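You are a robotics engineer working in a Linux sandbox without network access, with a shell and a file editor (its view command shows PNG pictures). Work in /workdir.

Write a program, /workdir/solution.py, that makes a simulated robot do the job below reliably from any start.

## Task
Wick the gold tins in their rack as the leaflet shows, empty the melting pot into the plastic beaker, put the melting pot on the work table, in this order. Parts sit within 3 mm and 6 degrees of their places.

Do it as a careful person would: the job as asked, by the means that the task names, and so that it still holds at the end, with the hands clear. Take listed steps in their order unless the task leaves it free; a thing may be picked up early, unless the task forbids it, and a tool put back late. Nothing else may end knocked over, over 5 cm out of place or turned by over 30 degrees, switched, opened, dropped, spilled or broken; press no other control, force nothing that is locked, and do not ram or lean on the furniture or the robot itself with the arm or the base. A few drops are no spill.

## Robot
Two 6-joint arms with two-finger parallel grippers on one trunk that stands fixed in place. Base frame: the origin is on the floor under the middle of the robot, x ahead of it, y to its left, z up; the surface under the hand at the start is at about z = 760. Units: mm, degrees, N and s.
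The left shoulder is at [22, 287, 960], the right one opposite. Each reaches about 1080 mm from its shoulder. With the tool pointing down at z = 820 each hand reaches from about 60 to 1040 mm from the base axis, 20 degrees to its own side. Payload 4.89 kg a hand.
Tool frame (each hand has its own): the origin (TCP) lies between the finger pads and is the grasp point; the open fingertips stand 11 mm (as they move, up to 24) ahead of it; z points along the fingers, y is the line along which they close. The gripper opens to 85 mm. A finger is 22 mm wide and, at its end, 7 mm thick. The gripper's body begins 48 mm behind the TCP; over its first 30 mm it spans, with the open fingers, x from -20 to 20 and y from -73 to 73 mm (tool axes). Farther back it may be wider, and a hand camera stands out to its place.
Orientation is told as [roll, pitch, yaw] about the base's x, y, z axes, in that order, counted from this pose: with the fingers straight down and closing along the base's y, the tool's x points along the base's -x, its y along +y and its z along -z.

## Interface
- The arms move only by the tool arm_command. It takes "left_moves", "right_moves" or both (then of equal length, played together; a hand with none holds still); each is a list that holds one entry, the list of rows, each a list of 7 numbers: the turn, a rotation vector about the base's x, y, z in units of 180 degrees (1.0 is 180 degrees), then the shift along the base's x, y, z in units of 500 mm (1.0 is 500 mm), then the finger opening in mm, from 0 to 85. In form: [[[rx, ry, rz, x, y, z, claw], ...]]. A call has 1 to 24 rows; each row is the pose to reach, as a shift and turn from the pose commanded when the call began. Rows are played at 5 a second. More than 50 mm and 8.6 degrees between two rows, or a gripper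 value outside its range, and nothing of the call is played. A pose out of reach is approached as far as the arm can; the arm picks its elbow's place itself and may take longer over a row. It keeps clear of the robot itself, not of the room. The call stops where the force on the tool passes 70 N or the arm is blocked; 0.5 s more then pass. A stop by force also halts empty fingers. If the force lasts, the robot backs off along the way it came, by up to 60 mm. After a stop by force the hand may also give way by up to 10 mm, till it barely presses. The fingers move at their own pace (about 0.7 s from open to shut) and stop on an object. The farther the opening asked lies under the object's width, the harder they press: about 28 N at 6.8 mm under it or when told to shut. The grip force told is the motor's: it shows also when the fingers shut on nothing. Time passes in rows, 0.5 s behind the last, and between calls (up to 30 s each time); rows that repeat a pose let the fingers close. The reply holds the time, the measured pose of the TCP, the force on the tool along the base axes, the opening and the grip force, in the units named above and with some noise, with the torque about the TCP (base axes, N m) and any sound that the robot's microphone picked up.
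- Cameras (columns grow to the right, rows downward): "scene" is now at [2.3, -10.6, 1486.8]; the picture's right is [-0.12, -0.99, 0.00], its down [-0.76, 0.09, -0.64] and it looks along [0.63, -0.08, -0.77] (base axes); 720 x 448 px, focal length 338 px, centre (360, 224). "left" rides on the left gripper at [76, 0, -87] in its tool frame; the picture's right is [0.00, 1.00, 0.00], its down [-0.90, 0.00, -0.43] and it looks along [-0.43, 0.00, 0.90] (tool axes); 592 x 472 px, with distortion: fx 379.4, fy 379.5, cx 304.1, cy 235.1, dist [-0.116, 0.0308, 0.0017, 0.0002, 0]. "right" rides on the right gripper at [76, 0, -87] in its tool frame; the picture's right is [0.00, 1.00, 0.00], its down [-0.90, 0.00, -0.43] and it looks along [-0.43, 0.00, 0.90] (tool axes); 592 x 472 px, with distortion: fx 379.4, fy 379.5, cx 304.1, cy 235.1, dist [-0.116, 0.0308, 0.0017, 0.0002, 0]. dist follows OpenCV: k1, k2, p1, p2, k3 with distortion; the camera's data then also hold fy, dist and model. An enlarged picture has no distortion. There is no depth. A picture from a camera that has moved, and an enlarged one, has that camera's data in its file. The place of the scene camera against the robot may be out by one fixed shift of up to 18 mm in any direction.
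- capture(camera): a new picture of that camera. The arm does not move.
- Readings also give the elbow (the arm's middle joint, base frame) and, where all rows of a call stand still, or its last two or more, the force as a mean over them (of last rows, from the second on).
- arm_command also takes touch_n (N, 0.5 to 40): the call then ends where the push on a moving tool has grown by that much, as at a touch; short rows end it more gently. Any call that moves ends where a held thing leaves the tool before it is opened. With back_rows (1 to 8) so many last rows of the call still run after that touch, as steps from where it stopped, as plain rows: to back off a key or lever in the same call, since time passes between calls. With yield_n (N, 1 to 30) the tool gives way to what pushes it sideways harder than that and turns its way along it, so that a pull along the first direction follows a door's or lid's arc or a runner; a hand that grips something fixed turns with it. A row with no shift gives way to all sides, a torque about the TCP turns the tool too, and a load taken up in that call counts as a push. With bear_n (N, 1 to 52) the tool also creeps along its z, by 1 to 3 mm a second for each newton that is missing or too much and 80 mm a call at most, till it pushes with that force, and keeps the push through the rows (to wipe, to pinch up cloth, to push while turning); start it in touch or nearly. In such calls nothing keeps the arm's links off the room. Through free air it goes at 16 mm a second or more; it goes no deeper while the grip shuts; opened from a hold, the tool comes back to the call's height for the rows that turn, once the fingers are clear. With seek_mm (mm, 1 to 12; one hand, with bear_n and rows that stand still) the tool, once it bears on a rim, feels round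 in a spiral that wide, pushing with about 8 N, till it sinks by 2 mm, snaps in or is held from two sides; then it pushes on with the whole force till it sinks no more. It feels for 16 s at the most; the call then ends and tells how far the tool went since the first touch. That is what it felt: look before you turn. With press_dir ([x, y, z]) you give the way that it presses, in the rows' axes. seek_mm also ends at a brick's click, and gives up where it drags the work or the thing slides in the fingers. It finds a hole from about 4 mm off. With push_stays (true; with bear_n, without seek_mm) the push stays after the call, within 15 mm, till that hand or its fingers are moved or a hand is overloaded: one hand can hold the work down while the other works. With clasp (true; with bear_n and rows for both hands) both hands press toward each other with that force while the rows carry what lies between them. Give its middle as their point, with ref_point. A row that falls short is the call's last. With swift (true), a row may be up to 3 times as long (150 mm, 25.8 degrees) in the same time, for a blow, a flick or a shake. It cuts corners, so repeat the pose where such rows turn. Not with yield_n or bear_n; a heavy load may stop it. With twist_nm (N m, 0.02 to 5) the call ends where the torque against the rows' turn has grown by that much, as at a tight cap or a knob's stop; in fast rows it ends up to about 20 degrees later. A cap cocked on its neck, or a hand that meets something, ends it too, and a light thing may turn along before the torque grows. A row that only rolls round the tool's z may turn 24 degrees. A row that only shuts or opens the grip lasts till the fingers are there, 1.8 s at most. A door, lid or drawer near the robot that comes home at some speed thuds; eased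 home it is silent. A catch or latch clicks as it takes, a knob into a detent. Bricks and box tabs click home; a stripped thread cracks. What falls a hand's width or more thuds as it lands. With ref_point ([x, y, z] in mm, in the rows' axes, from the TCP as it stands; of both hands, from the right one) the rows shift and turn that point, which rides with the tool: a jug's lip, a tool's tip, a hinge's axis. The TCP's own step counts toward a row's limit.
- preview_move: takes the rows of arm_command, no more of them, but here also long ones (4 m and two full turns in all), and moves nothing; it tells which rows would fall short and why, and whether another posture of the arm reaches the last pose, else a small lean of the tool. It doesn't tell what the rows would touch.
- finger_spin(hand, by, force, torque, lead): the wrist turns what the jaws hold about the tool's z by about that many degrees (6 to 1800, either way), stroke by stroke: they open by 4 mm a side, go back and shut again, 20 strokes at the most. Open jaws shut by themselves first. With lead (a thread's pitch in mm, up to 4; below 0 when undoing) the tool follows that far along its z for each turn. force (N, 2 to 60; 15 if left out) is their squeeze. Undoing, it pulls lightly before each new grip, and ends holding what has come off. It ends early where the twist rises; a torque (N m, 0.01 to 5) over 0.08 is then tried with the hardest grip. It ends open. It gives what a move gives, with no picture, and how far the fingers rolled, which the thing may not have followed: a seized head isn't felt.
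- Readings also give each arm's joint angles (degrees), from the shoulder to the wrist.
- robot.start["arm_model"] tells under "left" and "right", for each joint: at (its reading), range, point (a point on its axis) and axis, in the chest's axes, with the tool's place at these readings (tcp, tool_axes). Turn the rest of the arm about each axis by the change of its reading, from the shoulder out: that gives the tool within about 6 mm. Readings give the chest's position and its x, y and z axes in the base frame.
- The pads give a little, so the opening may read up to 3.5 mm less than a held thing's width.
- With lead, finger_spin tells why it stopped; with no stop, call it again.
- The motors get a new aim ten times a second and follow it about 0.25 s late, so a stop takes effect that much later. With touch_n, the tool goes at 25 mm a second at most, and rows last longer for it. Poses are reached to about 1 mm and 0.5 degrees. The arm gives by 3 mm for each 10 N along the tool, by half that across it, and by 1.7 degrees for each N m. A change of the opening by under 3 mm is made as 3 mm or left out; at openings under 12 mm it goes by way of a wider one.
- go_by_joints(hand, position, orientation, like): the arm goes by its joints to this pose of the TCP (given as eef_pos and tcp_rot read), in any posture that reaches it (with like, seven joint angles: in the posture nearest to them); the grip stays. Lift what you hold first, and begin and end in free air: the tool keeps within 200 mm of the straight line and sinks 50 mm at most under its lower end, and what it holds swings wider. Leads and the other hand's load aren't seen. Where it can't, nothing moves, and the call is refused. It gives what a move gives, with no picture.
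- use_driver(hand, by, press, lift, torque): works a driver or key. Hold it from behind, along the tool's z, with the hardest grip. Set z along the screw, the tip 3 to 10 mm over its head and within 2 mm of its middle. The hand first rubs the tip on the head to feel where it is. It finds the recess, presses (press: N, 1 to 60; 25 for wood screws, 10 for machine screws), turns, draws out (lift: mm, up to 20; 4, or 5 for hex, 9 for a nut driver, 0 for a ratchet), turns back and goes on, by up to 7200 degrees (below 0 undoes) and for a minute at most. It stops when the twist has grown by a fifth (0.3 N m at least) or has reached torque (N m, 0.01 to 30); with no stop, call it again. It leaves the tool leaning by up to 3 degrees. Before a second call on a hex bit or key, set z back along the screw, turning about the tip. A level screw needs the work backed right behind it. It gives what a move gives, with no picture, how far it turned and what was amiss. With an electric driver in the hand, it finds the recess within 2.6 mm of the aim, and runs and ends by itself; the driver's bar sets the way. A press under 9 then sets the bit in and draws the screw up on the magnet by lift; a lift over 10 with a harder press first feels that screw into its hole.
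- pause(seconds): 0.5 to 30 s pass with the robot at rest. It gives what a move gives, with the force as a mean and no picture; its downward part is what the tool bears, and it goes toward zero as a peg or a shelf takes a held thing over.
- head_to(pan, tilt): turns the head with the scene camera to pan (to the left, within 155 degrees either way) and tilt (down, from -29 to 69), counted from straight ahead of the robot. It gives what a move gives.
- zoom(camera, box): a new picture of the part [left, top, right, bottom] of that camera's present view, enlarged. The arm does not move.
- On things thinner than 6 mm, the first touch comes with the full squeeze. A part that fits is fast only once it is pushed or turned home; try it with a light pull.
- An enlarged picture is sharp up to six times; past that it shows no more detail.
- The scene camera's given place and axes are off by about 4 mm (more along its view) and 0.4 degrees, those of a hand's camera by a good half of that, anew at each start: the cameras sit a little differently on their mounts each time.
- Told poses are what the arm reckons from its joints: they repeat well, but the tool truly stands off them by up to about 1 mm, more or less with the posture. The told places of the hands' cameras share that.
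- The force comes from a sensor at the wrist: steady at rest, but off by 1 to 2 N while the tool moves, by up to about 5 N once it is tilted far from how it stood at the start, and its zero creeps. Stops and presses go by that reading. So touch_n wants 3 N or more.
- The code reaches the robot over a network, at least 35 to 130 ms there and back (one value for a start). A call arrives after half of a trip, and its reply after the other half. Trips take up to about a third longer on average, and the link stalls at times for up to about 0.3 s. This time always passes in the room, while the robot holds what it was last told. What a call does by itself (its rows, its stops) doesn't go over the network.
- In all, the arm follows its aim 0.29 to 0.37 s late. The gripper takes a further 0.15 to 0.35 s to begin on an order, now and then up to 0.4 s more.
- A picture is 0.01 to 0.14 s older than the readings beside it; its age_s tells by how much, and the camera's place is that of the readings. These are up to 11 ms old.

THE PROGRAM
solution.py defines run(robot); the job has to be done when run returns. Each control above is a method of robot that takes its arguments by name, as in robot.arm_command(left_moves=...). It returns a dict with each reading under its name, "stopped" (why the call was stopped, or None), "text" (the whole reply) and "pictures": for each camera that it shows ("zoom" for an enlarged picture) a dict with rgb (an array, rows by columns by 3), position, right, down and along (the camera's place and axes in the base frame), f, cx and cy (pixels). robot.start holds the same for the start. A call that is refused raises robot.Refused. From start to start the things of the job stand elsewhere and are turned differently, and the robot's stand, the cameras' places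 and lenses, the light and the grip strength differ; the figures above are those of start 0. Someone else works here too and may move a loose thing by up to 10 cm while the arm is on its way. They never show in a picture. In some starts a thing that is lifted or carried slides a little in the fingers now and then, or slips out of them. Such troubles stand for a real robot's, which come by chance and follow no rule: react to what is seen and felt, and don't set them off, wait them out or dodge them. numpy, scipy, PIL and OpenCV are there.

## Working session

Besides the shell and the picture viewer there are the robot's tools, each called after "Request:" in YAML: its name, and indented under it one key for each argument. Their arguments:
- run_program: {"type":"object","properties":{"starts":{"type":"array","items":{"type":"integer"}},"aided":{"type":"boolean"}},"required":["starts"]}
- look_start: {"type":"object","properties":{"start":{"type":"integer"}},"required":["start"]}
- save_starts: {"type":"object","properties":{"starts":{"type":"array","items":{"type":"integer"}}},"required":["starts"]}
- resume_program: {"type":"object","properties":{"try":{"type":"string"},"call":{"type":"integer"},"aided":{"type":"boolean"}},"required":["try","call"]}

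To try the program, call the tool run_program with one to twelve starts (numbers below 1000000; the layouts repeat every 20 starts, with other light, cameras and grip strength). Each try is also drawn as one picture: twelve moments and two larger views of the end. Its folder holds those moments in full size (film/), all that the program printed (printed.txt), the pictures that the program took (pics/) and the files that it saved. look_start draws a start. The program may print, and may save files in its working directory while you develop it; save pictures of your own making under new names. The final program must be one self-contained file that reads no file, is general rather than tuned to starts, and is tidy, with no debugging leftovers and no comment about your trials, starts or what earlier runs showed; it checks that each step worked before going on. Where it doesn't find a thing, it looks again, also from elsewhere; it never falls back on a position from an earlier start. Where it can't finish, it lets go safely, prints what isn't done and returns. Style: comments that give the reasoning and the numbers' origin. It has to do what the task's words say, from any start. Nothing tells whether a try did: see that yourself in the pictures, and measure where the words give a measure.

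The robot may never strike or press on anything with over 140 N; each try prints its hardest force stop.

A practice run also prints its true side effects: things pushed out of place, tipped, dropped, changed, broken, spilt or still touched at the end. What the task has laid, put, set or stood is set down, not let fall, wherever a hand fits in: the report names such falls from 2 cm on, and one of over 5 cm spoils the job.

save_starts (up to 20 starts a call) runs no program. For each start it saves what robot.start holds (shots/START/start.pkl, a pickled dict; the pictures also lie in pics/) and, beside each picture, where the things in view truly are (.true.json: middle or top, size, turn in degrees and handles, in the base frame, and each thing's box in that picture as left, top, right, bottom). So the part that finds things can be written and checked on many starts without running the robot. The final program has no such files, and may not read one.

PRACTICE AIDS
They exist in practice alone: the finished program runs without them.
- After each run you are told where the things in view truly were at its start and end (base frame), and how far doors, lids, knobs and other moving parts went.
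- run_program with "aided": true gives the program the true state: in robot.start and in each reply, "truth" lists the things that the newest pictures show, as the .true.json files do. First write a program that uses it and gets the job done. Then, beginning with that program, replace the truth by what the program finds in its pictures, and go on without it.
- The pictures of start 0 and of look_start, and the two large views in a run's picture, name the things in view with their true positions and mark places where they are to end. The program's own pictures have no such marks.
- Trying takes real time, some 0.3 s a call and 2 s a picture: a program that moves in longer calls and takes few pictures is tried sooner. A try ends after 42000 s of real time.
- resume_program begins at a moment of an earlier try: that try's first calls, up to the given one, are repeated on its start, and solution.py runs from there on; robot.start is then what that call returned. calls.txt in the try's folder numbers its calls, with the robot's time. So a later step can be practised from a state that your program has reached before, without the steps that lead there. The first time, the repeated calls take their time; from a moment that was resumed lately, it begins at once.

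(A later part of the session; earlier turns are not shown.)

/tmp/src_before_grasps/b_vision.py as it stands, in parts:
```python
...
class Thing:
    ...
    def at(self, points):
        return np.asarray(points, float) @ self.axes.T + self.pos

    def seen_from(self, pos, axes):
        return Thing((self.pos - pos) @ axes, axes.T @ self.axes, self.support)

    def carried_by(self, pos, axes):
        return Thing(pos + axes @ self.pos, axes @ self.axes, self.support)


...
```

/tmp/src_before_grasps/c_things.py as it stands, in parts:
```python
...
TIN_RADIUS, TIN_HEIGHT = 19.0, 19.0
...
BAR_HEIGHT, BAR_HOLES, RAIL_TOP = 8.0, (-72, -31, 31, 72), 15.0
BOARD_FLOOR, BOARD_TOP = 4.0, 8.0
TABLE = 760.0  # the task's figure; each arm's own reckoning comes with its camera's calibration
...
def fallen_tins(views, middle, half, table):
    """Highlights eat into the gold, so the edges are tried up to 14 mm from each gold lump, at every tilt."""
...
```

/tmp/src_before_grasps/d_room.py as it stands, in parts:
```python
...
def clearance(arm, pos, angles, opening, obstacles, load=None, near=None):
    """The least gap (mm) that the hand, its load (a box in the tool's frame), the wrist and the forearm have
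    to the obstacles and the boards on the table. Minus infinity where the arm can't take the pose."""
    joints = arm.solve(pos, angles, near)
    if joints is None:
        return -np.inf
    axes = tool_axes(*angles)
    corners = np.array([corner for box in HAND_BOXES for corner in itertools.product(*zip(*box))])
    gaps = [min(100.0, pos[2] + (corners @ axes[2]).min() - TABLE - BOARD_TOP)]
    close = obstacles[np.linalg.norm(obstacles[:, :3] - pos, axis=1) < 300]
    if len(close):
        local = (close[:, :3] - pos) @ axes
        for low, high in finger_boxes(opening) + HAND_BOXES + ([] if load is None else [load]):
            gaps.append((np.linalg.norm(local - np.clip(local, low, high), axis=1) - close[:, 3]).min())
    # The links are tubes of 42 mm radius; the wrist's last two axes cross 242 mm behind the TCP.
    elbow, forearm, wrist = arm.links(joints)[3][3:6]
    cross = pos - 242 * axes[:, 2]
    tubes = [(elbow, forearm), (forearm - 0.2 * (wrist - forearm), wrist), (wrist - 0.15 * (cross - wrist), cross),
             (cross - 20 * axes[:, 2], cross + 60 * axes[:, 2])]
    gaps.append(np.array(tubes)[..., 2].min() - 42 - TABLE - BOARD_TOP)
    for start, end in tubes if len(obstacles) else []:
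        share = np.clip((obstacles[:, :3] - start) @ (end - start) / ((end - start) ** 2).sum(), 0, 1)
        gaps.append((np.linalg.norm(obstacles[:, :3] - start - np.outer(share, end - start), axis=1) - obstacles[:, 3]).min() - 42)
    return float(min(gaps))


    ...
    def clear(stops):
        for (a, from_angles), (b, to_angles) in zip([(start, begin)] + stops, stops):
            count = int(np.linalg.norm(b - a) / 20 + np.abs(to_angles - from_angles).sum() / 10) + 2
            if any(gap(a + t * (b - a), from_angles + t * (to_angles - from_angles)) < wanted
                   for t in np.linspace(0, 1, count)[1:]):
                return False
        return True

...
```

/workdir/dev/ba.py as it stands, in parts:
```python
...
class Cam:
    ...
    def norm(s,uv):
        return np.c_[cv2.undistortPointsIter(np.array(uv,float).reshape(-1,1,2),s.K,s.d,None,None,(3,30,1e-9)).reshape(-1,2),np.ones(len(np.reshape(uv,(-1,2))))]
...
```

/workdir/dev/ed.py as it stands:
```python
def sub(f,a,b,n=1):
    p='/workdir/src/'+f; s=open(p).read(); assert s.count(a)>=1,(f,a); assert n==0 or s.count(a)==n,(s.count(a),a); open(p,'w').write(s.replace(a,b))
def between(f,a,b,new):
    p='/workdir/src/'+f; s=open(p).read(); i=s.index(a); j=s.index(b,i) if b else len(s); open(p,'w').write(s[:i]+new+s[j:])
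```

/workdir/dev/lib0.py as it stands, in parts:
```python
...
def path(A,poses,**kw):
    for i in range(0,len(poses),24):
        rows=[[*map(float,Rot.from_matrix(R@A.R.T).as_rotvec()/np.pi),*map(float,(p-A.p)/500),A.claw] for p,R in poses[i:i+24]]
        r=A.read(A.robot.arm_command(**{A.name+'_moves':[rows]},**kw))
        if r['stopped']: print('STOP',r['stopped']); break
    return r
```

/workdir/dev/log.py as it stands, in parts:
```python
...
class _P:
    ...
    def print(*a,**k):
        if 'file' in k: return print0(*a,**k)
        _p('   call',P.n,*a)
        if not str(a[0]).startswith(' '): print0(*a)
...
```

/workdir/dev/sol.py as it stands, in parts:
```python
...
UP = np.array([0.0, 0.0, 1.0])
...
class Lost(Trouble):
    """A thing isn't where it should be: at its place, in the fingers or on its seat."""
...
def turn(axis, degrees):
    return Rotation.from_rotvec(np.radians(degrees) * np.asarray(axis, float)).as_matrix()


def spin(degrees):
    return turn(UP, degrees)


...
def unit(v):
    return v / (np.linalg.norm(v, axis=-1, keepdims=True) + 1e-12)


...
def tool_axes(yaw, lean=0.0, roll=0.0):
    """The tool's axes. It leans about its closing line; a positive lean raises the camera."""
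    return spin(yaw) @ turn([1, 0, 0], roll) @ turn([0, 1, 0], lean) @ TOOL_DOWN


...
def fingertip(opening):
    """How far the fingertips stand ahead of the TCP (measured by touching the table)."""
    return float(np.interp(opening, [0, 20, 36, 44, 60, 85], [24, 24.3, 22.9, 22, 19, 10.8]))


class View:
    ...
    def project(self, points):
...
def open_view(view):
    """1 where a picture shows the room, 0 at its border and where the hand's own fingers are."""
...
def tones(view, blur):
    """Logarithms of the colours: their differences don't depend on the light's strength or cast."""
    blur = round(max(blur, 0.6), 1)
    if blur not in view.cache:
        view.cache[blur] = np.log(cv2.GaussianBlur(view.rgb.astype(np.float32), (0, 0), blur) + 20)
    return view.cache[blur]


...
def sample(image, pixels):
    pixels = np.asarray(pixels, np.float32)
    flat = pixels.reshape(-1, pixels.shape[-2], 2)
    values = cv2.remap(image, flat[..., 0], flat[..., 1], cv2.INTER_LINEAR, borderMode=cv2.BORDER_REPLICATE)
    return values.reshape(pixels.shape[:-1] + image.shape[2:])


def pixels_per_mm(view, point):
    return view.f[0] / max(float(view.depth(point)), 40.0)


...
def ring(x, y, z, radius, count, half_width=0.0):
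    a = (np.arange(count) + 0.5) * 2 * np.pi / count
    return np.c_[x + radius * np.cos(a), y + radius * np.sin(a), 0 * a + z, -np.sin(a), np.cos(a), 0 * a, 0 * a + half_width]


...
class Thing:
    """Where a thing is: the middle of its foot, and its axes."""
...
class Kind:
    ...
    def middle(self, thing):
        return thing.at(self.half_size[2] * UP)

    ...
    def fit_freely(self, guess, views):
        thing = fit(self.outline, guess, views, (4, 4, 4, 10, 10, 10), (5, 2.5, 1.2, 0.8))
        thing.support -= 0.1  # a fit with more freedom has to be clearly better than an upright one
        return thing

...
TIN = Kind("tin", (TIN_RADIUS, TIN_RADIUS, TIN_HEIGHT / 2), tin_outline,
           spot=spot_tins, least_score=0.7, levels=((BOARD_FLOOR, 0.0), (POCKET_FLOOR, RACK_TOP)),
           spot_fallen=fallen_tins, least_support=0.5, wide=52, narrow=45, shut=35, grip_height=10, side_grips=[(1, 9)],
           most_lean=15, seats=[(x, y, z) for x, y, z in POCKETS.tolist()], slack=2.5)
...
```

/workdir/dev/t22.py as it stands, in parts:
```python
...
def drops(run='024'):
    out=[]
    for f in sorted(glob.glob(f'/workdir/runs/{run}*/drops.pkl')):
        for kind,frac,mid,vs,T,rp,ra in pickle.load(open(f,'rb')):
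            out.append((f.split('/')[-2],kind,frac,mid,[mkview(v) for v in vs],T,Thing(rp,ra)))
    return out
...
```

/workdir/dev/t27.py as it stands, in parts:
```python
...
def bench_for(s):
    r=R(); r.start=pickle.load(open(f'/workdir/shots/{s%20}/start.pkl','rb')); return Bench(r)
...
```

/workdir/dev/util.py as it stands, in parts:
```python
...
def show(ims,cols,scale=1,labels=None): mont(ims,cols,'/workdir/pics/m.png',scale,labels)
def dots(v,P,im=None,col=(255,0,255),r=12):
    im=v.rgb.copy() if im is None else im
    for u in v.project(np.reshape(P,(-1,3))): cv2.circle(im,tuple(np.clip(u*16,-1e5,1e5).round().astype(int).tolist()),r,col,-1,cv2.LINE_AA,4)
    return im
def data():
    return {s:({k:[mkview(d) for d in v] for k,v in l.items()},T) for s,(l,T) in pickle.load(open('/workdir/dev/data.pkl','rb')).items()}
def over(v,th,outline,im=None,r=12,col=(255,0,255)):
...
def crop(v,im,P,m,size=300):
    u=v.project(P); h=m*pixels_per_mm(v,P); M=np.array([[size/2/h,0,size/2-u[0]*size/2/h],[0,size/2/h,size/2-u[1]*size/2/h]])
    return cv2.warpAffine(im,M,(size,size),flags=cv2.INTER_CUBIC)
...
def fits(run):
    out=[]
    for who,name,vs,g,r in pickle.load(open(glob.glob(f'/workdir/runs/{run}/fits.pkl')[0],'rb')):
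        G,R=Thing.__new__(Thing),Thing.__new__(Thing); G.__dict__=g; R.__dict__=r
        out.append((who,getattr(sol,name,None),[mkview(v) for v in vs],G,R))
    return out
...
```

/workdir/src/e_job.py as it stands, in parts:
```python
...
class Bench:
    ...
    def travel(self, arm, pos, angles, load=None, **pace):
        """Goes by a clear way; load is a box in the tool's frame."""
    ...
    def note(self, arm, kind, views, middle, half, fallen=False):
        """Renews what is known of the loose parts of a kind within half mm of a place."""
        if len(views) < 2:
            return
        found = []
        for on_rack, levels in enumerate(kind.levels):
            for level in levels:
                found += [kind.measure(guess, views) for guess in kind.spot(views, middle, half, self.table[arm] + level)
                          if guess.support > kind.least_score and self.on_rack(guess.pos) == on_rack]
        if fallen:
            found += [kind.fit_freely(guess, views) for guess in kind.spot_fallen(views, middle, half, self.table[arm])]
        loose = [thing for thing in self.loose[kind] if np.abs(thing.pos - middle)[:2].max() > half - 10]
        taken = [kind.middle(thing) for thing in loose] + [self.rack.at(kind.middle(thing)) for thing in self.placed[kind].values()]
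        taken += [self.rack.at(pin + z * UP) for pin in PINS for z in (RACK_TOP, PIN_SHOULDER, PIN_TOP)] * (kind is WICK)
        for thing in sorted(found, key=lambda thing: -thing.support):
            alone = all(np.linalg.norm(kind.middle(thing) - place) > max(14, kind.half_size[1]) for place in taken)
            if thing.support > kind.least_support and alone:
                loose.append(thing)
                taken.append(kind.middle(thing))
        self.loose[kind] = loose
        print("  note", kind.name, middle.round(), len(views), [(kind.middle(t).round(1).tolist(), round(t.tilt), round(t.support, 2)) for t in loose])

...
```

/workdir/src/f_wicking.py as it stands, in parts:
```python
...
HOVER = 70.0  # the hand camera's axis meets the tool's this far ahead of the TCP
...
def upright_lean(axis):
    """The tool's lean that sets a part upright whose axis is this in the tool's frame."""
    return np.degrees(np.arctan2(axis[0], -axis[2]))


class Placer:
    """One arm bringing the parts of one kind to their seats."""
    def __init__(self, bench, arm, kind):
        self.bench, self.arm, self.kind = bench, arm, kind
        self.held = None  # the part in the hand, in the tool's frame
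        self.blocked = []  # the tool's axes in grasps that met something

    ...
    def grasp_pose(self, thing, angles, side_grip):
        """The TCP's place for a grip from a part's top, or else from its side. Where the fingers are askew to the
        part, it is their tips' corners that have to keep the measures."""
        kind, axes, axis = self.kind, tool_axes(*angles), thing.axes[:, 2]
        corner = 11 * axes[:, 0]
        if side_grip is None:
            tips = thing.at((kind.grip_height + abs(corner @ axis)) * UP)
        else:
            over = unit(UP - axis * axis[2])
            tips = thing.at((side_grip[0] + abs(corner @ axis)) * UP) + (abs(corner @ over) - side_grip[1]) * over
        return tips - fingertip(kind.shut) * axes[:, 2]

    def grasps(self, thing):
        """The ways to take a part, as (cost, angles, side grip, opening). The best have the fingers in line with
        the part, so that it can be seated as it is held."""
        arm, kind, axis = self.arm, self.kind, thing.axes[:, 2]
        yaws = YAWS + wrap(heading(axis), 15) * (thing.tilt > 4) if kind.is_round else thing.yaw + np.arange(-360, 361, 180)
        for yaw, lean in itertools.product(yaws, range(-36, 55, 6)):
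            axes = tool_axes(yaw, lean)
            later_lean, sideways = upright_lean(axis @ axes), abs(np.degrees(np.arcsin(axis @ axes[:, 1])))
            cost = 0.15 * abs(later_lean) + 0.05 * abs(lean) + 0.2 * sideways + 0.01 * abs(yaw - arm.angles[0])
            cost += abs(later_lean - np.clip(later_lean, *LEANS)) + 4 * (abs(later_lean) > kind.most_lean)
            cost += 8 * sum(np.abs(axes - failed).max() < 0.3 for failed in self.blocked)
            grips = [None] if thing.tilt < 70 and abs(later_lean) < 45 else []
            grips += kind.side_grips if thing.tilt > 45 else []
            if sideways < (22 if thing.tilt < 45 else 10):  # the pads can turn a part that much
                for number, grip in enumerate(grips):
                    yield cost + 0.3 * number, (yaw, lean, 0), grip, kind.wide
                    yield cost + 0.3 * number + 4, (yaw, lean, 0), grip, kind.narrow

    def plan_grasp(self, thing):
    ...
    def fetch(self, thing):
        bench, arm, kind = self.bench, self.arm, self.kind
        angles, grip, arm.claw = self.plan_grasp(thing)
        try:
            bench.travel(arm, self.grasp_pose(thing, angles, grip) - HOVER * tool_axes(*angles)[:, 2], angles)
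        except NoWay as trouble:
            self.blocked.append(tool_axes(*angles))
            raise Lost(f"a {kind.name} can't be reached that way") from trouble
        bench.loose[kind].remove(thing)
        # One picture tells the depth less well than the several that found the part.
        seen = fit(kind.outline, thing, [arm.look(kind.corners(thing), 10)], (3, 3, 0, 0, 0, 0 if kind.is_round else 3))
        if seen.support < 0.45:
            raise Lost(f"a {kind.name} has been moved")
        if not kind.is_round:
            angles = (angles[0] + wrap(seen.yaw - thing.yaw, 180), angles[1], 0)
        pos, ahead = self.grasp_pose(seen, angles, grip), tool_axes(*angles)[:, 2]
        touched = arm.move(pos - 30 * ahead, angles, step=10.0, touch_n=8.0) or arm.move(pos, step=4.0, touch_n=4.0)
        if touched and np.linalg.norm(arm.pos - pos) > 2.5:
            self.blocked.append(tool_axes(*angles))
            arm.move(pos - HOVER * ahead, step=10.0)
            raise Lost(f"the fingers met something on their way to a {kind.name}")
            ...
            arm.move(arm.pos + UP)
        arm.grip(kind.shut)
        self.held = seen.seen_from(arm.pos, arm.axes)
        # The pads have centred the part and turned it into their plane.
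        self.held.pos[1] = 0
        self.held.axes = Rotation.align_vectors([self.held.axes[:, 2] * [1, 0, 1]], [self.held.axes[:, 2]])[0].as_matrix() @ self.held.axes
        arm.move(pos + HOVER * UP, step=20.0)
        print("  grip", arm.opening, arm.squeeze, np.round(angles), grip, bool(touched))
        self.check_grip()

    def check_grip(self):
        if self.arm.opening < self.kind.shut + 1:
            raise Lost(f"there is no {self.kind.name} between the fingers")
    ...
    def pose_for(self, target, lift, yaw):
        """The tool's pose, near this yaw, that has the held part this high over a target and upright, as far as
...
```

```bash
cd /workdir; python3 - <<'EOF'
import sys; sys.path.insert(0,'/workdir/dev')
from ed import *
sub('d_room.py','''    gaps.append(np.array(tubes)[..., 2].min() - 42 - TABLE - BOARD_TOP)
''','''    # Over the boards and the bars on them the joints' housings count, which reach some 70 mm from the axes.
    gaps.append(np.array(tubes)[..., 2].min() - 70 - TABLE - RAIL_TOP - BAR_HEIGHT)
''')
sub('e_job.py','''            if thing.support > kind.least_support and alone:''','''            if alone and thing.support > kind.least_support + 0.08 * (len(views) < 3):  # two pictures agree by chance more easily''')
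sub('f_wicking.py','''        try:
            bench.travel(arm, self.grasp_pose(thing, angles, grip) - HOVER * tool_axes(*angles)[:, 2], angles)
        except NoWay as trouble:
            self.blocked.append(tool_axes(*angles))
''','''        self.failed.append(tool_axes(*angles))  # until the part is up
        try:
            bench.travel(arm, self.grasp_pose(thing, angles, grip) - HOVER * tool_axes(*angles)[:, 2], angles)
        except NoWay as trouble:
''')
sub('f_wicking.py','''            raise Lost(f"a {kind.name} has been moved")''','''            self.failed.pop()
            raise Lost(f"a {kind.name} has been moved")''')
sub('f_wicking.py','''            self.blocked.append(tool_axes(*angles))
''','')
sub('f_wicking.py','''        self.check_grip()

    def check_grip''','''        self.check_grip()
        self.failed.clear()

    def check_grip''')
sub('f_wicking.py','''        self.blocked = []  # the tool's axes in grasps that met something''','''        self.failed = []  # the tool's axes in the grasps since the last that worked''')
sub('f_wicking.py','for failed in self.blocked','for failed in self.failed')
EOF
grep -n "def tin_outline" -B8 -A22 src/c_things.py; grep -n "def spot_tins" -A50 src/c_things.py | head -80; grep -n "tin_outline" runs/034_start23[169]/dev.txt | grep measure | awk '{print $1,$3,$5,$6,$7,$NF}' | head -60
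```

```text
135-
136-def flanks(eye, low, high, count):
137-    """The two outlines of a round wall; low and high are its (radius, z) at both ends."""
138-    towards, spread = heading(eye), np.degrees(np.arccos(min(high[0] / max(np.hypot(*eye[:2]), 1e-6), 1)))
139-    return np.vstack([stroke(*[spin(towards + side * spread) @ [radius, 0, z] for radius, z in (low, high)], count)
140-                      for side in (-1, 1)])
141-
142-
143:def tin_outline(eye):
144-    base = ring(0, 0, 1, TIN_RADIUS, 80)
145-    return np.vstack([TIN_RIM[facing(TIN_RIM, eye) | (eye[2] > TIN_HEIGHT)], base[facing(base, eye) | (eye[2] < 0)],
146-                      flanks(eye, (TIN_RADIUS, 2), (TIN_RADIUS, TIN_HEIGHT - 4), 5)])
147-
148-
149-def held_tin_outline(eye):
150-    """Only the near and far arcs: the jaws press the sides in, which would make the tin seem farther off."""
151-    rows = tin_outline(eye)
152-    return rows[np.abs(rows[:, :3] @ unit(np.cross(UP, eye))) < 11]
153-
154-
155-def held_tab_outline(eye):
156-    """In the air, what stands out of the tab's near side is its lower edge."""
157-    rows = ring(0, 0, 1.2, TAB_RADIUS - 0.1, 40)
158-    rows[facing(rows, eye), 2] = 0
159-    return rows
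160-
161-
162-def wick_outline(eye, lowest=8.0):
163-    tip = ring(0, 0, WICK_HEIGHT, 0.8, 16)
164-    return np.vstack([TAB_OUTLINE, tip[~facing(tip, eye)], stroke((0, 0, lowest), (0, 0, WICK_HEIGHT - 1), 20, WICK_RADIUS)])
165-
90:def spot_tins(views, middle, half, foot):
91-    grid = Grid(middle, np.add(half, 30), 1.25)
92-    shine = colour_map(views, grid, foot + TIN_HEIGHT / 2, gold)
93-    shine = 1.5 * summed(shine, patch(grid, 15, 15, 0)) - summed(shine, patch(grid, 32, 32, 0))
94-    # Highlights eat into the gold, so the rim has to tell the exact place.
95-    rims = outline_scores(views, grid, ring(0, 0, TIN_HEIGHT, TIN_RADIUS, 90), foot, faint=0.03)
96-    return best_places(grid, np.clip(shine, 0, 0.5) * (1 + 2 * rims), [0], foot, 34, 6)
97-
98-
99-def rod_map(view, scale):
100-    """Per pixel, from 0 to 1: how much it looks like part of an upright wick, which differs from what lies on both
101-    its sides and stays the same along its length."""
102-    coarse = np.stack(np.meshgrid(*[np.linspace(0, n - 1, 24) for n in view.size]), -1).reshape(-1, 2)
103-    points = view.eye + 300 * view.rays(coarse)
104-    along = cv2.resize(unit(view.project(points + UP) - view.project(points)).reshape(24, 24, 2), tuple(view.size.tolist()))
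105-    across = along[..., ::-1] * [1, -1]
106-    pixels = np.stack(np.meshgrid(*[np.arange(n) for n in view.size]), -1)
107-    image = tones(view, 0.5 * scale)
108-
109-    def change(way, mm):
110-        return np.sqrt(((sample(image, pixels + way * (mm * scale)) - image) ** 2).mean(-1))
111-
112-    beside = np.minimum(change(across, 2.6), change(across, -2.6))
113-    lengthwise = (change(along, 2.6) + change(along, -2.6)) / 2
114-    return (beside / (beside + lengthwise + 0.03)).astype(np.float32)
115-
116-
117-def spot_wicks(views, middle, half, foot):
118-    grid = Grid(middle, half, 1.0)
119-    total = seen = 0
120-    for view in views:
121-        rods = rod_map(view, pixels_per_mm(view, np.r_[grid.middle, foot + 20]))
122-        for z in np.arange(8, WICK_HEIGHT - 2, 4):
123-            pixels = grid.pixels(view, foot + z)
124-            visible = sample(open_view(view), pixels)
125-            total, seen = total + visible * (sample(rods, pixels) - 0.2), seen + visible / 8
126-    rods = total / 8 / np.maximum(seen, 0.75 * len(views))
127-    tabs = outline_scores(views, grid, TAB_OUTLINE, foot)[0]
128-    return best_places(grid, (rods + 0.5 * cv2.dilate(tabs, np.ones((3, 3))))[None], [0], foot, 14, 8)
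129-
130-
131-def facing(rows, eye):
132-    """For each row of a ring round the z axis: is it on the camera's side of the wall's two outlines?"""
133-    return ((eye[:2] - rows[:, :2]) * rows[:, :2]).sum(1) > 0
134-
135-
136-def flanks(eye, low, high, count):
137-    """The two outlines of a round wall; low and high are its (radius, z) at both ends."""
138-    towards, spread = heading(eye), np.degrees(np.arccos(min(high[0] / max(np.hypot(*eye[:2]), 1e-6), 1)))
139-    return np.vstack([stroke(*[spin(towards + side * spread) @ [radius, 0, z] for radius, z in (low, high)], count)
140-                      for side in (-1, 1)])
runs/034_start231/dev.txt:2:5 measure [537.55 161.48 763.51] s0.84
runs/034_start231/dev.txt:3:6 measure [534.96 239.72 763.29] s0.85
runs/034_start231/dev.txt:4:7 measure [427.91 212.48 763.96] s0.85
runs/034_start231/dev.txt:5:8 measure [453.81 132.18 764.46] s0.77
runs/034_start231/dev.txt:6:9 measure [534.97 239.72 763.26] s0.84
runs/034_start231/dev.txt:7:10 measure [537.57 161.47 763.47] s0.84
runs/034_start231/dev.txt:8:11 measure [454.33 131. 762.3 s0.72
runs/034_start231/dev.txt:9:12 measure [427.82 212.44 763.91] s0.85
runs/034_start231/dev.txt:16:29 measure_held [-0.18 -0.33 34.51] s1.00
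runs/034_start231/dev.txt:23:42 measure_held [-0.04 -0.33 32.9 s1.00
runs/034_start231/dev.txt:30:60 measure_held [-0.94 -0.18 33.55] s1.00
runs/034_start231/dev.txt:38:73 measure [534.7 240.11 764.45] s0.87
runs/034_start231/dev.txt:39:74 measure [534.7 240.1 764.44] s0.86
runs/034_start231/dev.txt:54:89 measure [477.46 113.54 765.1 s0.66
runs/034_start231/dev.txt:61:96 measure [477.54 113.52 764.97] s0.65
runs/034_start231/dev.txt:68:103 measure [569.64 14.65 771.06] s0.28
runs/034_start231/dev.txt:75:110 measure [567.09 15.4 778.49] s0.38
runs/034_start231/dev.txt:94:131 measure_held [ 1.69 -0.81 s0.79
runs/034_start231/dev.txt:97:137 measure_held [ 0.38 -1. s0.85
runs/034_start231/dev.txt:101:143 measure_held [ 0.5 -1. s0.89
runs/034_start231/dev.txt:105:149 measure_held [ 0.05 -0.66 s0.88
runs/034_start231/dev.txt:109:155 measure_held [ 0.76 -0.66 s0.85
runs/034_start236/dev.txt:2:10 measure [482.17 249.4 762.96] s0.88
runs/034_start236/dev.txt:3:11 measure [382.24 330.57 762.97] s0.81
runs/034_start236/dev.txt:4:12 measure [475.63 321.08 762.53] s0.88
runs/034_start236/dev.txt:5:13 measure [410.51 242.79 763.37] s0.84
runs/034_start236/dev.txt:6:14 measure [482.19 249.39 762.92] s0.88
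runs/034_start236/dev.txt:7:15 measure [475.65 321.07 762.5 s0.89
runs/034_start236/dev.txt:8:16 measure [382.24 330.58 762.95] s0.81
runs/034_start236/dev.txt:9:17 measure [410.89 242.25 762.17] s0.78
runs/034_start236/dev.txt:16:34 measure_held [ 0.46 -0.31 s1.00
runs/034_start236/dev.txt:23:47 measure_held [-0.41 -0.24 34.55] s1.00
runs/034_start236/dev.txt:32:60 measure [361.33 144.33 758.76] s0.75
runs/034_start236/dev.txt:33:61 measure [361.58 143.97 758.1 s0.69
runs/034_start236/dev.txt:40:68 measure [476.46 35.77 771.22] s0.67
runs/034_start236/dev.txt:47:75 measure [515.12 84.44 771.4 s0.66
runs/034_start236/dev.txt:54:82 measure [507.53 90.7 778.72] s0.43
runs/034_start236/dev.txt:61:89 measure [469.05 43.72 778.6 s0.41
runs/034_start236/dev.txt:88:118 measure_held [-0.83 -0.28 34.85] s0.88
runs/034_start236/dev.txt:95:131 measure_held [-0.78 -0.19 33.02] s1.00
runs/034_start239/dev.txt:2:5 measure [457.1 272.72 763.75] s0.84
runs/034_start239/dev.txt:3:6 measure [477.95 200.26 763.62] s0.78
runs/034_start239/dev.txt:4:7 measure [536.35 181.54 763.76] s0.71
runs/034_start239/dev.txt:5:8 measure [511.67 289.43 763.4 s0.82
runs/034_start239/dev.txt:6:9 measure [457.11 272.73 763.71] s0.84
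runs/034_start239/dev.txt:7:10 measure [477.96 200.26 763.58] s0.78
runs/034_start239/dev.txt:8:11 measure [536.44 181.54 763.53] s0.71
runs/034_start239/dev.txt:9:12 measure [511.69 289.43 763.39] s0.82
runs/034_start239/dev.txt:16:29 measure_held [ 0.11 -0.25 s1.00
runs/034_start239/dev.txt:25:42 measure [471.07 -10.4 772.27] s0.66
runs/034_start239/dev.txt:32:49 measure [465.18 -6.06 777.61] s0.35
runs/034_start239/dev.txt:48:64 measure [456.95 272.84 764.57] s0.90
runs/034_start239/dev.txt:49:65 measure [511.34 289.2 764.39] s0.88
runs/034_start239/dev.txt:50:66 measure [456.95 272.84 764.57] s0.90
runs/034_start239/dev.txt:51:67 measure [511.35 289.2 764.38] s0.88
runs/034_start239/dev.txt:69:84 measure [471.13 -10.28 772.25] s0.71
runs/034_start239/dev.txt:70:85 measure [468.32 -7.32 776.79] s0.45
runs/034_start239/dev.txt:86:100 measure [511.25 289.29 764.46] s0.86
runs/034_start239/dev.txt:87:101 measure [511.22 289.29 764.41] s0.84
runs/034_start239/dev.txt:97:110 measure [471.14 -10.42 771.98] s0.74
```

```bash
cd /workdir; ./build.sh dev/log.py; cd dev; cat > t58.py <<'EOF'
from util import *
ims=[]
for run,idx in (('034_start231',(89,73,131,60)),('034_start236',(60,68,118,47)),('034_start239',(42,64))):
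    F=fits(run)
    for i in idx:
        who,o,vs,g,t=F[i]
        for v in vs[:4]: ims.append(crop(v,v.rgb,t.at([0,0,10]),32,160))
show(ims,10)
EOF
python3 t58.py; grep -n "def tones" -A14 ../src/b_vision.py;  grep -n "def agreement" -A30 ../src/b_vision.py; grep -n "^TIN_RIM" -B2 -A2 ../src/c_things.py
```

```text
32:def tones(view, blur):
33-    """Logarithms of the colours: their differences don't depend on the light's strength or cast."""
34-    blur = round(max(blur, 0.6), 1)
35-    if blur not in view.cache:
36-        view.cache[blur] = np.log(cv2.GaussianBlur(view.rgb.astype(np.float32), (0, 0), blur) + 20)
37-    return view.cache[blur]
38-
39-
40-def hues(view):
41-    """Per pixel log(red / green) and log(green / blue), counted from the white of the cloth."""
42-    if "hues" not in view.cache:
43-        logs = np.log(cv2.GaussianBlur(view.rgb.astype(np.float32), (0, 0), 0.8) + 6)
44-        ratios = logs[..., :2] - logs[..., 1:]
45-        pale = (logs[..., 1] > np.percentile(logs[..., 1], 50)) & (np.abs(ratios).max(-1) < 0.22)
46-        view.cache["hues"] = ratios - (np.median(ratios[pale], 0) if pale.mean() > 0.05 else 0)
173:def agreement(outline, thing, view, shifts, blur, faint):
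174-    """How well a picture's edges run along an outline, with the thing at each of these small shifts.
175-
176-    Unlike a fit's support, this is near 0 in clutter, whose edges run every way. blur is in mm.
177-    """
178-    key = round(blur * pixels_per_mm(view, thing.pos), 1), faint
179-    if key not in view.cache:
180-        view.cache[key] = np.dstack(edge_field(tones(view, key[0]), open_view(view), faint))
181-    rows = outline_in(view, outline, thing)
182-    pixels = view.project(thing.at(rows[:, :3]))
183-    twice = 2 * np.arctan2(*(view.project(thing.at(rows[:, :3] + rows[:, 3:6])) - pixels).T)
184-    edges = sample(view.cache[key], pixels + (view.project(thing.pos + shifts) - view.project(thing.pos))[:, None])
185-    return -(edges[..., 0] * np.cos(twice) + edges[..., 1] * np.sin(twice)).mean(1)
186-
187-
188-def slide_to_edges(outline, thing, views, shifts, blur, faint):
189-    """The thing at the shift that agrees best with the pictures."""
190-    scores = np.mean([agreement(outline, thing, view, shifts, blur, faint) for view in views], 0)
191-    return Thing(thing.pos + shifts[scores.argmax()], thing.axes, float(scores.max()))
192-
193-
194-def tamed(misses, scale):
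195-    """Misses far beyond the scale count little more than those near it."""
196-    return np.sign(misses) * scale * np.sqrt(np.log1p((misses / scale) ** 2))
197-
198-
199-def edges_near(view, points, directions, half_widths, reach, faint):
200-    """Looks across an outline, up to reach mm to either side, for the edge that runs along it.
201-
202-    Returns the pixel found for each point, the direction across, and whether it was in view and found.
203-    """
14-RACK_OUTLINE = np.vstack([RACK_EDGE] + [ring(x, y, RACK_TOP, 20, 28) for x, y, _ in POCKETS])
15-SHOULDERS = np.vstack([ring(x, y, PIN_SHOULDER, 6.5, 16) for x, y, _ in PINS])
16:TIN_RIM = ring(0, 0, TIN_HEIGHT - 0.45, TIN_RADIUS, 80, 0.55)
17-TAB_OUTLINE = ring(0, 0, 1.2, 7.27, 40)
18-BAR_OUTLINE = np.vstack([oblong(82, 8, BAR_HEIGHT, 4)] + [ring(x, 0, BAR_HEIGHT, 3.6, 12) for x in BAR_HOLES])
```

View /workdir/pics/m.png

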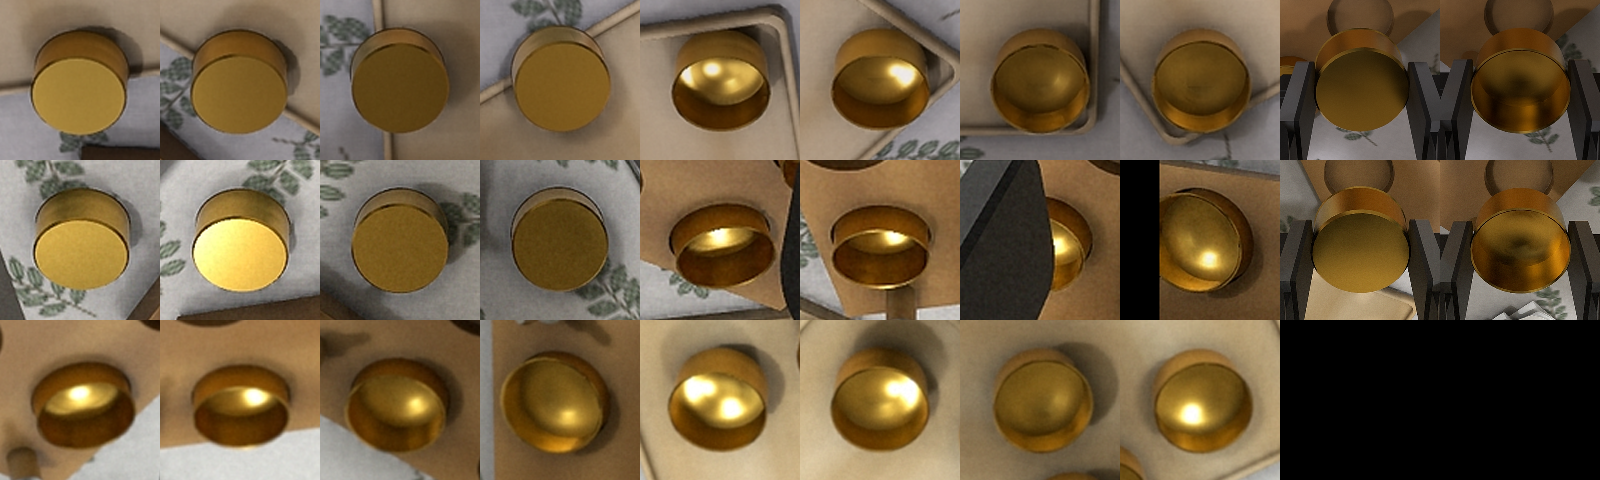

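```bash
cd /workdir; python3 - <<'EOF'
import sys; sys.path.insert(0,'/workdir/dev')
from ed import *
sub('c_things.py','''def held_tin_outline(eye):''','''def right_way_round(tin, views):
    """A tin's outline is much the same either way round, but only its base looks even: its tones stray from a
    plain gradient by about 0.02, those of its open end by 0.1 or more."""
    disc = np.vstack([ring(0, 0, 0, radius, 3 * radius)[:, :3] for radius in (3, 7, 11, 15)])
    gradient, votes = disc + UP, 0.0
    for view in views:
        facing_top = unit((view.eye - tin.pos) @ tin.axes)[2]
        pixels = view.project(tin.at(disc + TIN_HEIGHT * UP * (facing_top > 0)))[None]
        if abs(facing_top) > 0.35 and sample(open_view(view), pixels).min() > 0.99:
            tone = sample(tones(view, pixels_per_mm(view, tin.pos)), pixels)[0, :, 1]
            uneven = np.std(tone - gradient @ np.linalg.lstsq(gradient, tone, rcond=None)[0])
            votes += facing_top * np.clip(np.log(uneven / 0.04 + 1e-6), -1, 1)
    return tin if votes >= 0 else Thing(tin.at(TIN_HEIGHT * UP), tin.axes * [1, -1, -1], tin.support)


def held_tin_outline(eye):''')
EOF
./build.sh dev/log.py; cd dev; cat t22.py | head -20; cat > t59.py <<'EOF'
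from util import *
import os
def un(tin,views):
    disc = np.vstack([ring(0, 0, 0, radius, 3 * radius)[:, :3] for radius in (3, 7, 11, 15)]); gradient=disc+UP; out=[]
    for view in views:
        f = unit((view.eye - tin.pos) @ tin.axes)[2]
        pixels = view.project(tin.at(disc + TIN_HEIGHT * UP * (f > 0)))[None]
        if abs(f) > 0.35 and sample(open_view(view), pixels).min() > 0.99:
            tone = sample(tones(view, pixels_per_mm(view, tin.pos)), pixels)[0, :, 1]
            out.append(float(np.sign(f)*round(np.std(tone - gradient @ np.linalg.lstsq(gradient, tone, rcond=None)[0]),3)))
    return out
if __name__=='__main__':
  for d in sorted(glob.glob('../runs/03[034]_*'))+sorted(glob.glob('../runs/026_*')):
    run=os.path.basename(d); F=fits(run); low=9; odd=[]; seen=[]
    for i,(who,o,vs,g,t) in enumerate(F):
        if o is tin_outline and len(vs)>1 and t.support>.58 and not any(np.linalg.norm(TIN.middle(t)-p)<8 for p in seen[-30:]):
            seen.append(TIN.middle(t)); u=un(t,vs); r=right_way_round(t,vs)
            if r is not t or t.tilt>45: odd.append((i,round(t.tilt),round(t.support,2),u,r is not t))
            elif u: low=min(low,np.exp(np.log(np.abs(u)).mean()))
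    print(run,round(low,3),odd)
EOF
python3 t59.py 2>&1 | cut -c1-330
```

```text
from util import *
def drops(run='024'):
    out=[]
    for f in sorted(glob.glob(f'/workdir/runs/{run}*/drops.pkl')):
        for kind,frac,mid,vs,T,rp,ra in pickle.load(open(f,'rb')):
            out.append((f.split('/')[-2],kind,frac,mid,[mkview(v) for v in vs],T,Thing(rp,ra)))
    return out
if __name__=='__main__':
    D=drops(); print(D[0][5][0] if isinstance(D[0][5],list) else D[0][5].keys())
    for i,(run,kind,frac,mid,vs,T,rack) in enumerate(D): print(i,run[-2:],kind,round(frac,2),mid.round(),len(vs),end=' | ')
030_start101 0.152 []
030_start103 0.147 []
030_start105 0.127 []
030_start106 0.177 []
030_start108 0.159 []
030_start112 0.15 []
030_start114 0.137 []
030_start117 0.138 []
033_start221 0.142 []
033_start222 0.136 []
033_start225 0.144 []
033_start228 0.146 []
033_start231 0.138 [(73, 0, 0.79, [0.009, 0.015, 0.006, 0.012], True), (117, 1, 0.75, [0.012, 0.006, 0.004, 0.013], True)]
033_start236 0.135 []
034_start221 0.139 []
034_start222 0.135 []
034_start225 0.149 []
034_start231 0.14 [(89, 0, 0.66, [0.011, 0.011, 0.008, 0.009], True)]
034_start236 0.136 [(60, 0, 0.75, [0.009, 0.02, 0.009, 0.026], True)]
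034_start239 0.128 [(136, 0, 0.68, [0.018, 0.011, 0.005, 0.008], True)]
026_start0 0.183 []
026_start13 0.134 []
026_start15 0.14 []
026_start16 0.142 []
026_start19 0.133 []
026_start4 0.147 []
026_start7 0.146 []
026_start9 0.166 []
```

```bash
cd /workdir/dev; cat > t60.py <<'EOF'
from t22 import *
from t59 import un
ims=[]
for i,(run,kind,frac,mid,vs,T,rack) in enumerate(drops('025')):
    L=T if isinstance(T,list) else T['things']
    tl=[t for t in L if 'gold' in t['name'] and t.get('tilt',0)>30]
    if not tl: continue
    print(i,run,[(t['centre'],t['tilt']) for t in tl])
    for g in fallen_tins(vs,mid,115,760.):
        t=TIN.fit_freely(g,vs)
        if t.support>.45 and t.tilt>40:
            r=right_way_round(t,vs); print('  ',TIN.middle(t),round(t.tilt),round(t.support,2),un(t,vs),r is not t)
            for v in vs[:4]: ims.append(crop(v,dots(v,r.at([0,0,19]),r=40),TIN.middle(t),32,160))
show(ims,8)
EOF
python3 t60.py; grep -n "def fallen_tins" -A28 ../src/c_things.py
```

```text
3 025_start40 [([424.0, -16.0, 779.0], 90)]
   [423.22 -15.99 778.9 ] 90 0.7 [0.144, 0.138] False
   [422.67 -16.   779.26] 89 0.68 [-0.141] True
   [422.68 -16.   779.26] 89 0.69 [-0.141] True
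   [423.18 -15.99 778.95] 90 0.69 [0.144, 0.14] False
5 025_start41 [([609.0, 145.0, 799.0], 92)]
   [609.96 144.5  798.48] 93 0.52 [-0.221, 0.165] True
   [609.72 144.27 798.56] 87 0.49 [0.218, 0.067] False
   [609.41 144.6  798.6 ] 88 0.5 [0.221] False
   [609.89 144.58 798.68] 93 0.5 [-0.22, 0.172] True
6 025_start41 [([609.0, 145.0, 799.0], 92)]
   [609.69 145.13 799.54] 92 0.61 [-0.24, -0.052] True
   [609.42 144.47 799.07] 89 0.54 [0.241, 0.049] False
   [609.42 144.48 799.04] 89 0.56 [0.241, 0.049] False
12 025_start43 [([399.0, 126.0, 796.0], 41)]
   [398.76 125.84 795.64] 42 0.76 [0.17, 0.086, 0.119, 0.095] False
   [398.76 125.83 795.66] 42 0.76 [0.17, 0.086, 0.119, 0.095] False
   [398.77 125.83 795.62] 42 0.76 [0.17, 0.086, 0.12, 0.095] False
   [398.76 125.81 795.64] 42 0.75 [0.169, 0.086, 0.118, 0.095] False
202:def fallen_tins(views, middle, half, table):
203-    """Highlights eat into the gold, so the edges are tried up to 14 mm from each gold lump, at every tilt."""
204-    points, shares = colour_space(views, middle, half, table, 3.0, gold)
205-    fullness = ndimage.gaussian_filter(shares ** 3, 2.7, mode="constant")
206-    peaks = (fullness == ndimage.maximum_filter(fullness, 7)) & (fullness > 0.15)
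207-    shifts = np.array(list(itertools.product(np.arange(-12, 13, 2), repeat=3))) - 2 * UP
208-    axes = [spin(way) @ turn([0, 1, 0], tilt) @ UP for tilt in (0, 10, 20, 32, 45, 60, 75, 90)
209-            for way in np.linspace(0, 360, int(30 * np.sin(np.radians(tilt))) + 1, endpoint=False)]
210-    guesses = []
211-    for lump in points[peaks][np.argsort(-fullness[peaks])][:3]:
212-        poses = [slide_to_edges(lambda eye: tin_outline(eye)[::3], pointing(lump, axis, TIN_HEIGHT), views, shifts, 0.6, 0.02)
213-                 for axis in axes]
214-        guesses += sorted(poses, key=lambda tin: -tin.support)[:8]
215-    return guesses
216-
217-
218-def fallen_bars(views, middle, half, table):
219-    points, shares = colour_space(views, middle, half + 80, table, 2.0, teal)
220-    labels, count = ndimage.label(shares > 0.85)
221-    guesses = []
222-    for label in np.argsort(-np.bincount(labels.ravel())[1:])[:2] + 1:
223-        blob = points[labels == label]
224-        along = np.linalg.svd(blob - blob.mean(0), full_matrices=False)[2][0]
225-        axes = spin(heading(along)) @ turn([0, 1, 0], -np.degrees(np.arcsin(along[2])))
226-        reach = (blob - blob.mean(0)) @ along  # either end may be hidden
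227-        guesses += [Thing(blob.mean(0) + shift * along + z * axes[:, 2], axes)
228-                    for shift in (reach.min() + 82, reach.max() - 82) for z in (-8, -4, 0)]
229-    return guesses
230-
```

View /workdir/pics/m.png

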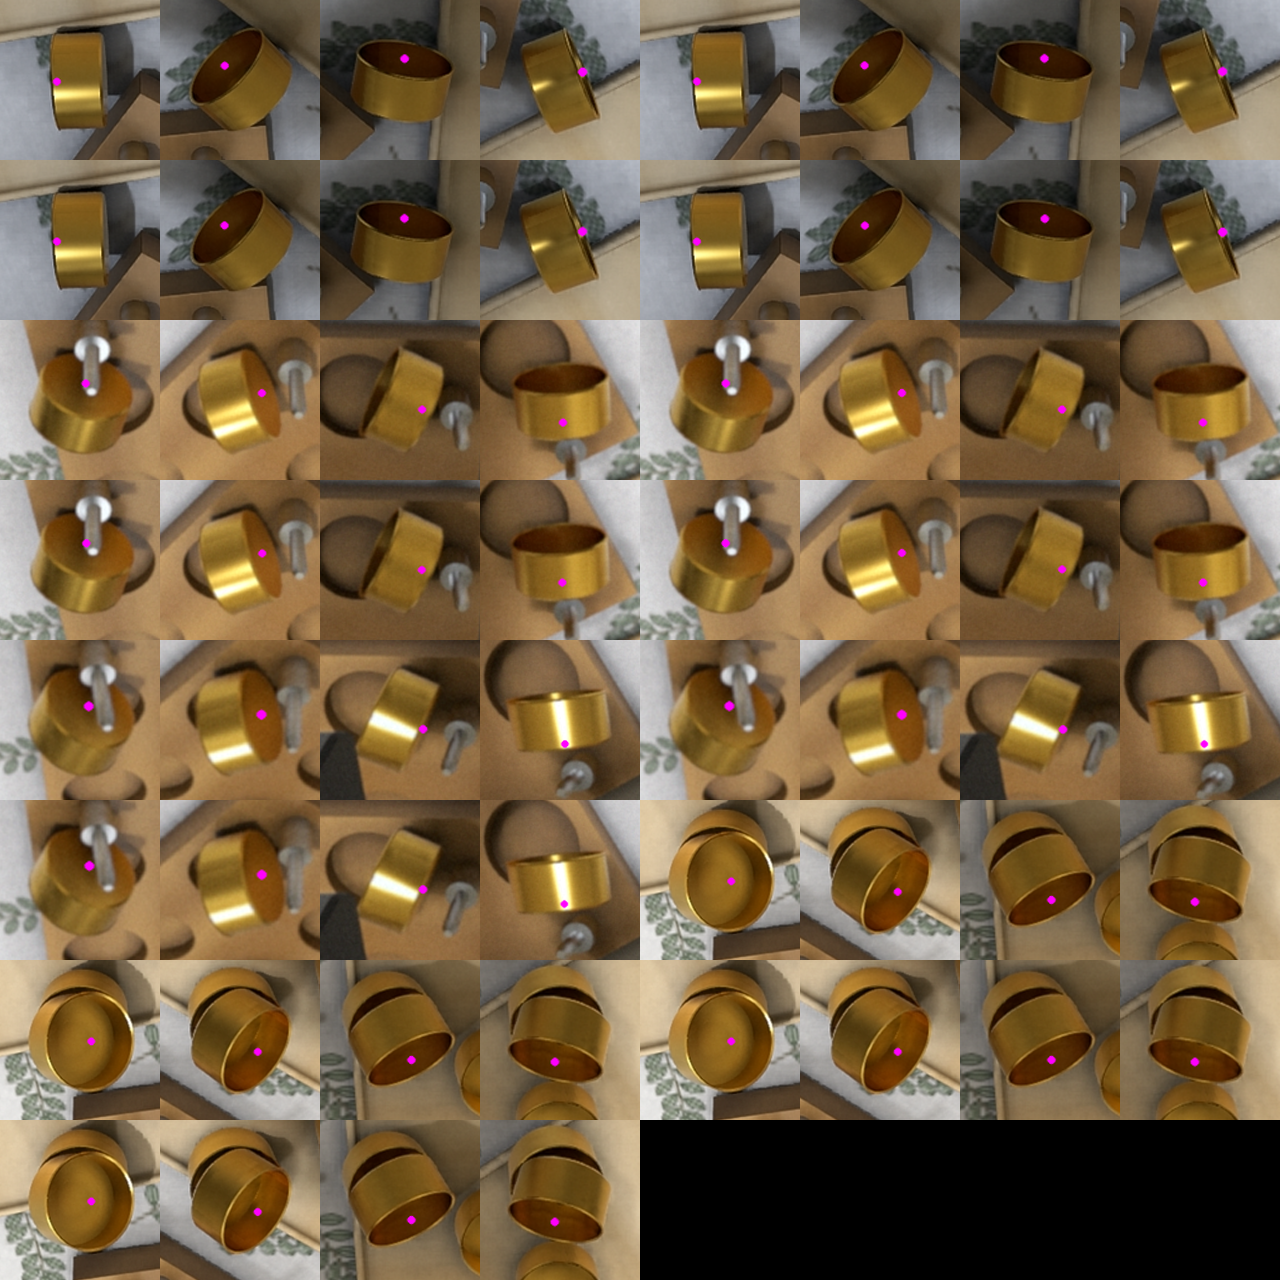

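```bash
cd /workdir; python3 - <<'EOF'
import sys; sys.path.insert(0,'/workdir/dev')
from ed import *
sub('c_things.py','plain gradient by about 0.02, those','plain gradient by about 0.01, those')
sub('e_job.py','''                loose.append(thing)
''','''                loose.append(right_way_round(thing, views) if kind is TIN and fallen else thing)
''')
between('f_wicking.py','''        if side_grip is None:''','''        else:
            over =''','''        if thing.tilt > 135:  # a tin upside down: as deep as the table lets the fingers go
            tips = thing.at((TIN_HEIGHT - max(kind.grip_height, 3 + abs(corner @ axis))) * UP)
        elif side_grip is None:
            tips = thing.at((kind.grip_height + abs(corner @ axis)) * UP)
''')
sub('f_wicking.py','''            grips = [None] if thing.tilt < 70 and abs(later_lean) < 45 else []
            grips += kind.side_grips if thing.tilt > 45 else []
            if sideways < (22 if thing.tilt < 45 else 10):  # the pads can turn a part that much
''','''            lying = 45 < thing.tilt <= 135
            grips = [None] if thing.tilt < 70 and abs(later_lean) < 45 or thing.tilt > 135 else []
            if sideways < (10 if lying else 22):  # the pads can turn a part that much
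''')
sub('f_wicking.py','''for number, grip in enumerate(grips):''','''for number, grip in enumerate(grips + (kind.side_grips if lying else [])):''')
EOF
./build.sh dev/log.py; cd dev; cat > t61.py <<'EOF'
from t27 import *
b=bench_for(236); b.rack=Thing([471,80,760],spin(141)); b.homes[TIN]=[Thing([475,322,764]),Thing([410,243,764])]
for tilt,h in ((180,0),(177,50),(90,30),(150,100)):
    t=Thing([361,144,779],spin(h)@turn([0,1,0],tilt)); b.loose[TIN]=[t]; p=Placer(b,b.left,TIN)
    a,g,o=p.plan_grasp(t); pos=p.grasp_pose(t,a,g); print(t.tilt,a,g,o,pos,pos+fingertip(35)*tool_axes(*a)[:,2],upright_lean(t.axes[:,2]@tool_axes(*a)))
    p.held=t.seen_from(pos,tool_axes(*a)); P,A=p.pose_for(b.homes[TIN][0],0,0); print('  put',P,A,p.held.carried_by(P,tool_axes(*A)).tilt)
EOF
python3 t61.py; grep -n "class Thing" -A32 ../src/b_vision.py
```

```text
180.0 (np.float64(90.0), 54, 0) None 52 [361.   162.6  785.41] [361.  144.  771.9] -126.0
  put [466.68 322.   781.83] [  0. -42.   0.] 84.00000000000001
177.0000000000002 (np.float64(80.0), 54, 0) None 52 [364.46 162.59 785.7 ] [361.23 144.27 772.19] -123.40133030567148
  put [466.36 322.3  782.1 ] [  0.  -42.   -1.5] 81.36758141486695
89.99999999999999 (np.float64(-150.0), -30, 0) (1, 9) 52 [380.07 155.01 795.41] [370.12 149.26 775.5 ] 59.99999999999999
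  put [491.41 322.   786.02] [ 0. 60.  0.] 0.0
150.0 (np.float64(-80.0), -36, 0) None 52 [358.14 160.24 792.44] [360.48 146.93 773.85] 114.00000000000001
  put [490.09 322.   778.99] [ 0. 60.  0.] 54.00000000000003
125:class Thing:
126-    """Where a thing is: the middle of its foot, and its axes."""
127-
128-    def __init__(self, pos, axes=None, support=0.0):
129-        self.pos = np.array(pos, float)
130-        self.axes = np.eye(3) if axes is None else axes
131-        self.support = support  # the share of its outline that the pictures bear out
132-
133-    @property
134-    def yaw(self):
135-        return heading(self.axes[:, 0])
136-
137-    @property
138-    def tilt(self):
139-        return float(np.degrees(np.arccos(np.clip(self.axes[2, 2], -1, 1))))
140-
141-    def at(self, points):
142-        return np.asarray(points, float) @ self.axes.T + self.pos
143-
144-    def seen_from(self, pos, axes):
145-        return Thing((self.pos - pos) @ axes, axes.T @ self.axes, self.support)
146-
147-    def carried_by(self, pos, axes):
148-        return Thing(pos + axes @ self.pos, axes @ self.axes, self.support)
149-
150-
151-def outline_in(view, outline, thing):
152-    """An outline is given as it is, or as a function of the camera's place in the thing's frame."""
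153-    return outline((view.eye - thing.pos) @ thing.axes) if callable(outline) else outline
154-
155-
156-def outline_scores(views, grid, outline, foot, yaws=(0,), faint=0.012):
157-    """For each yaw, a map of how well a level outline fits the edges with the thing's foot at that height."""/workdir/dev/sol.py:1519: RuntimeWarning: invalid value encountered in arcsin
  later_lean, sideways = upright_lean(axis @ axes), abs(np.degrees(np.arcsin(axis @ axes[:, 1])))
```

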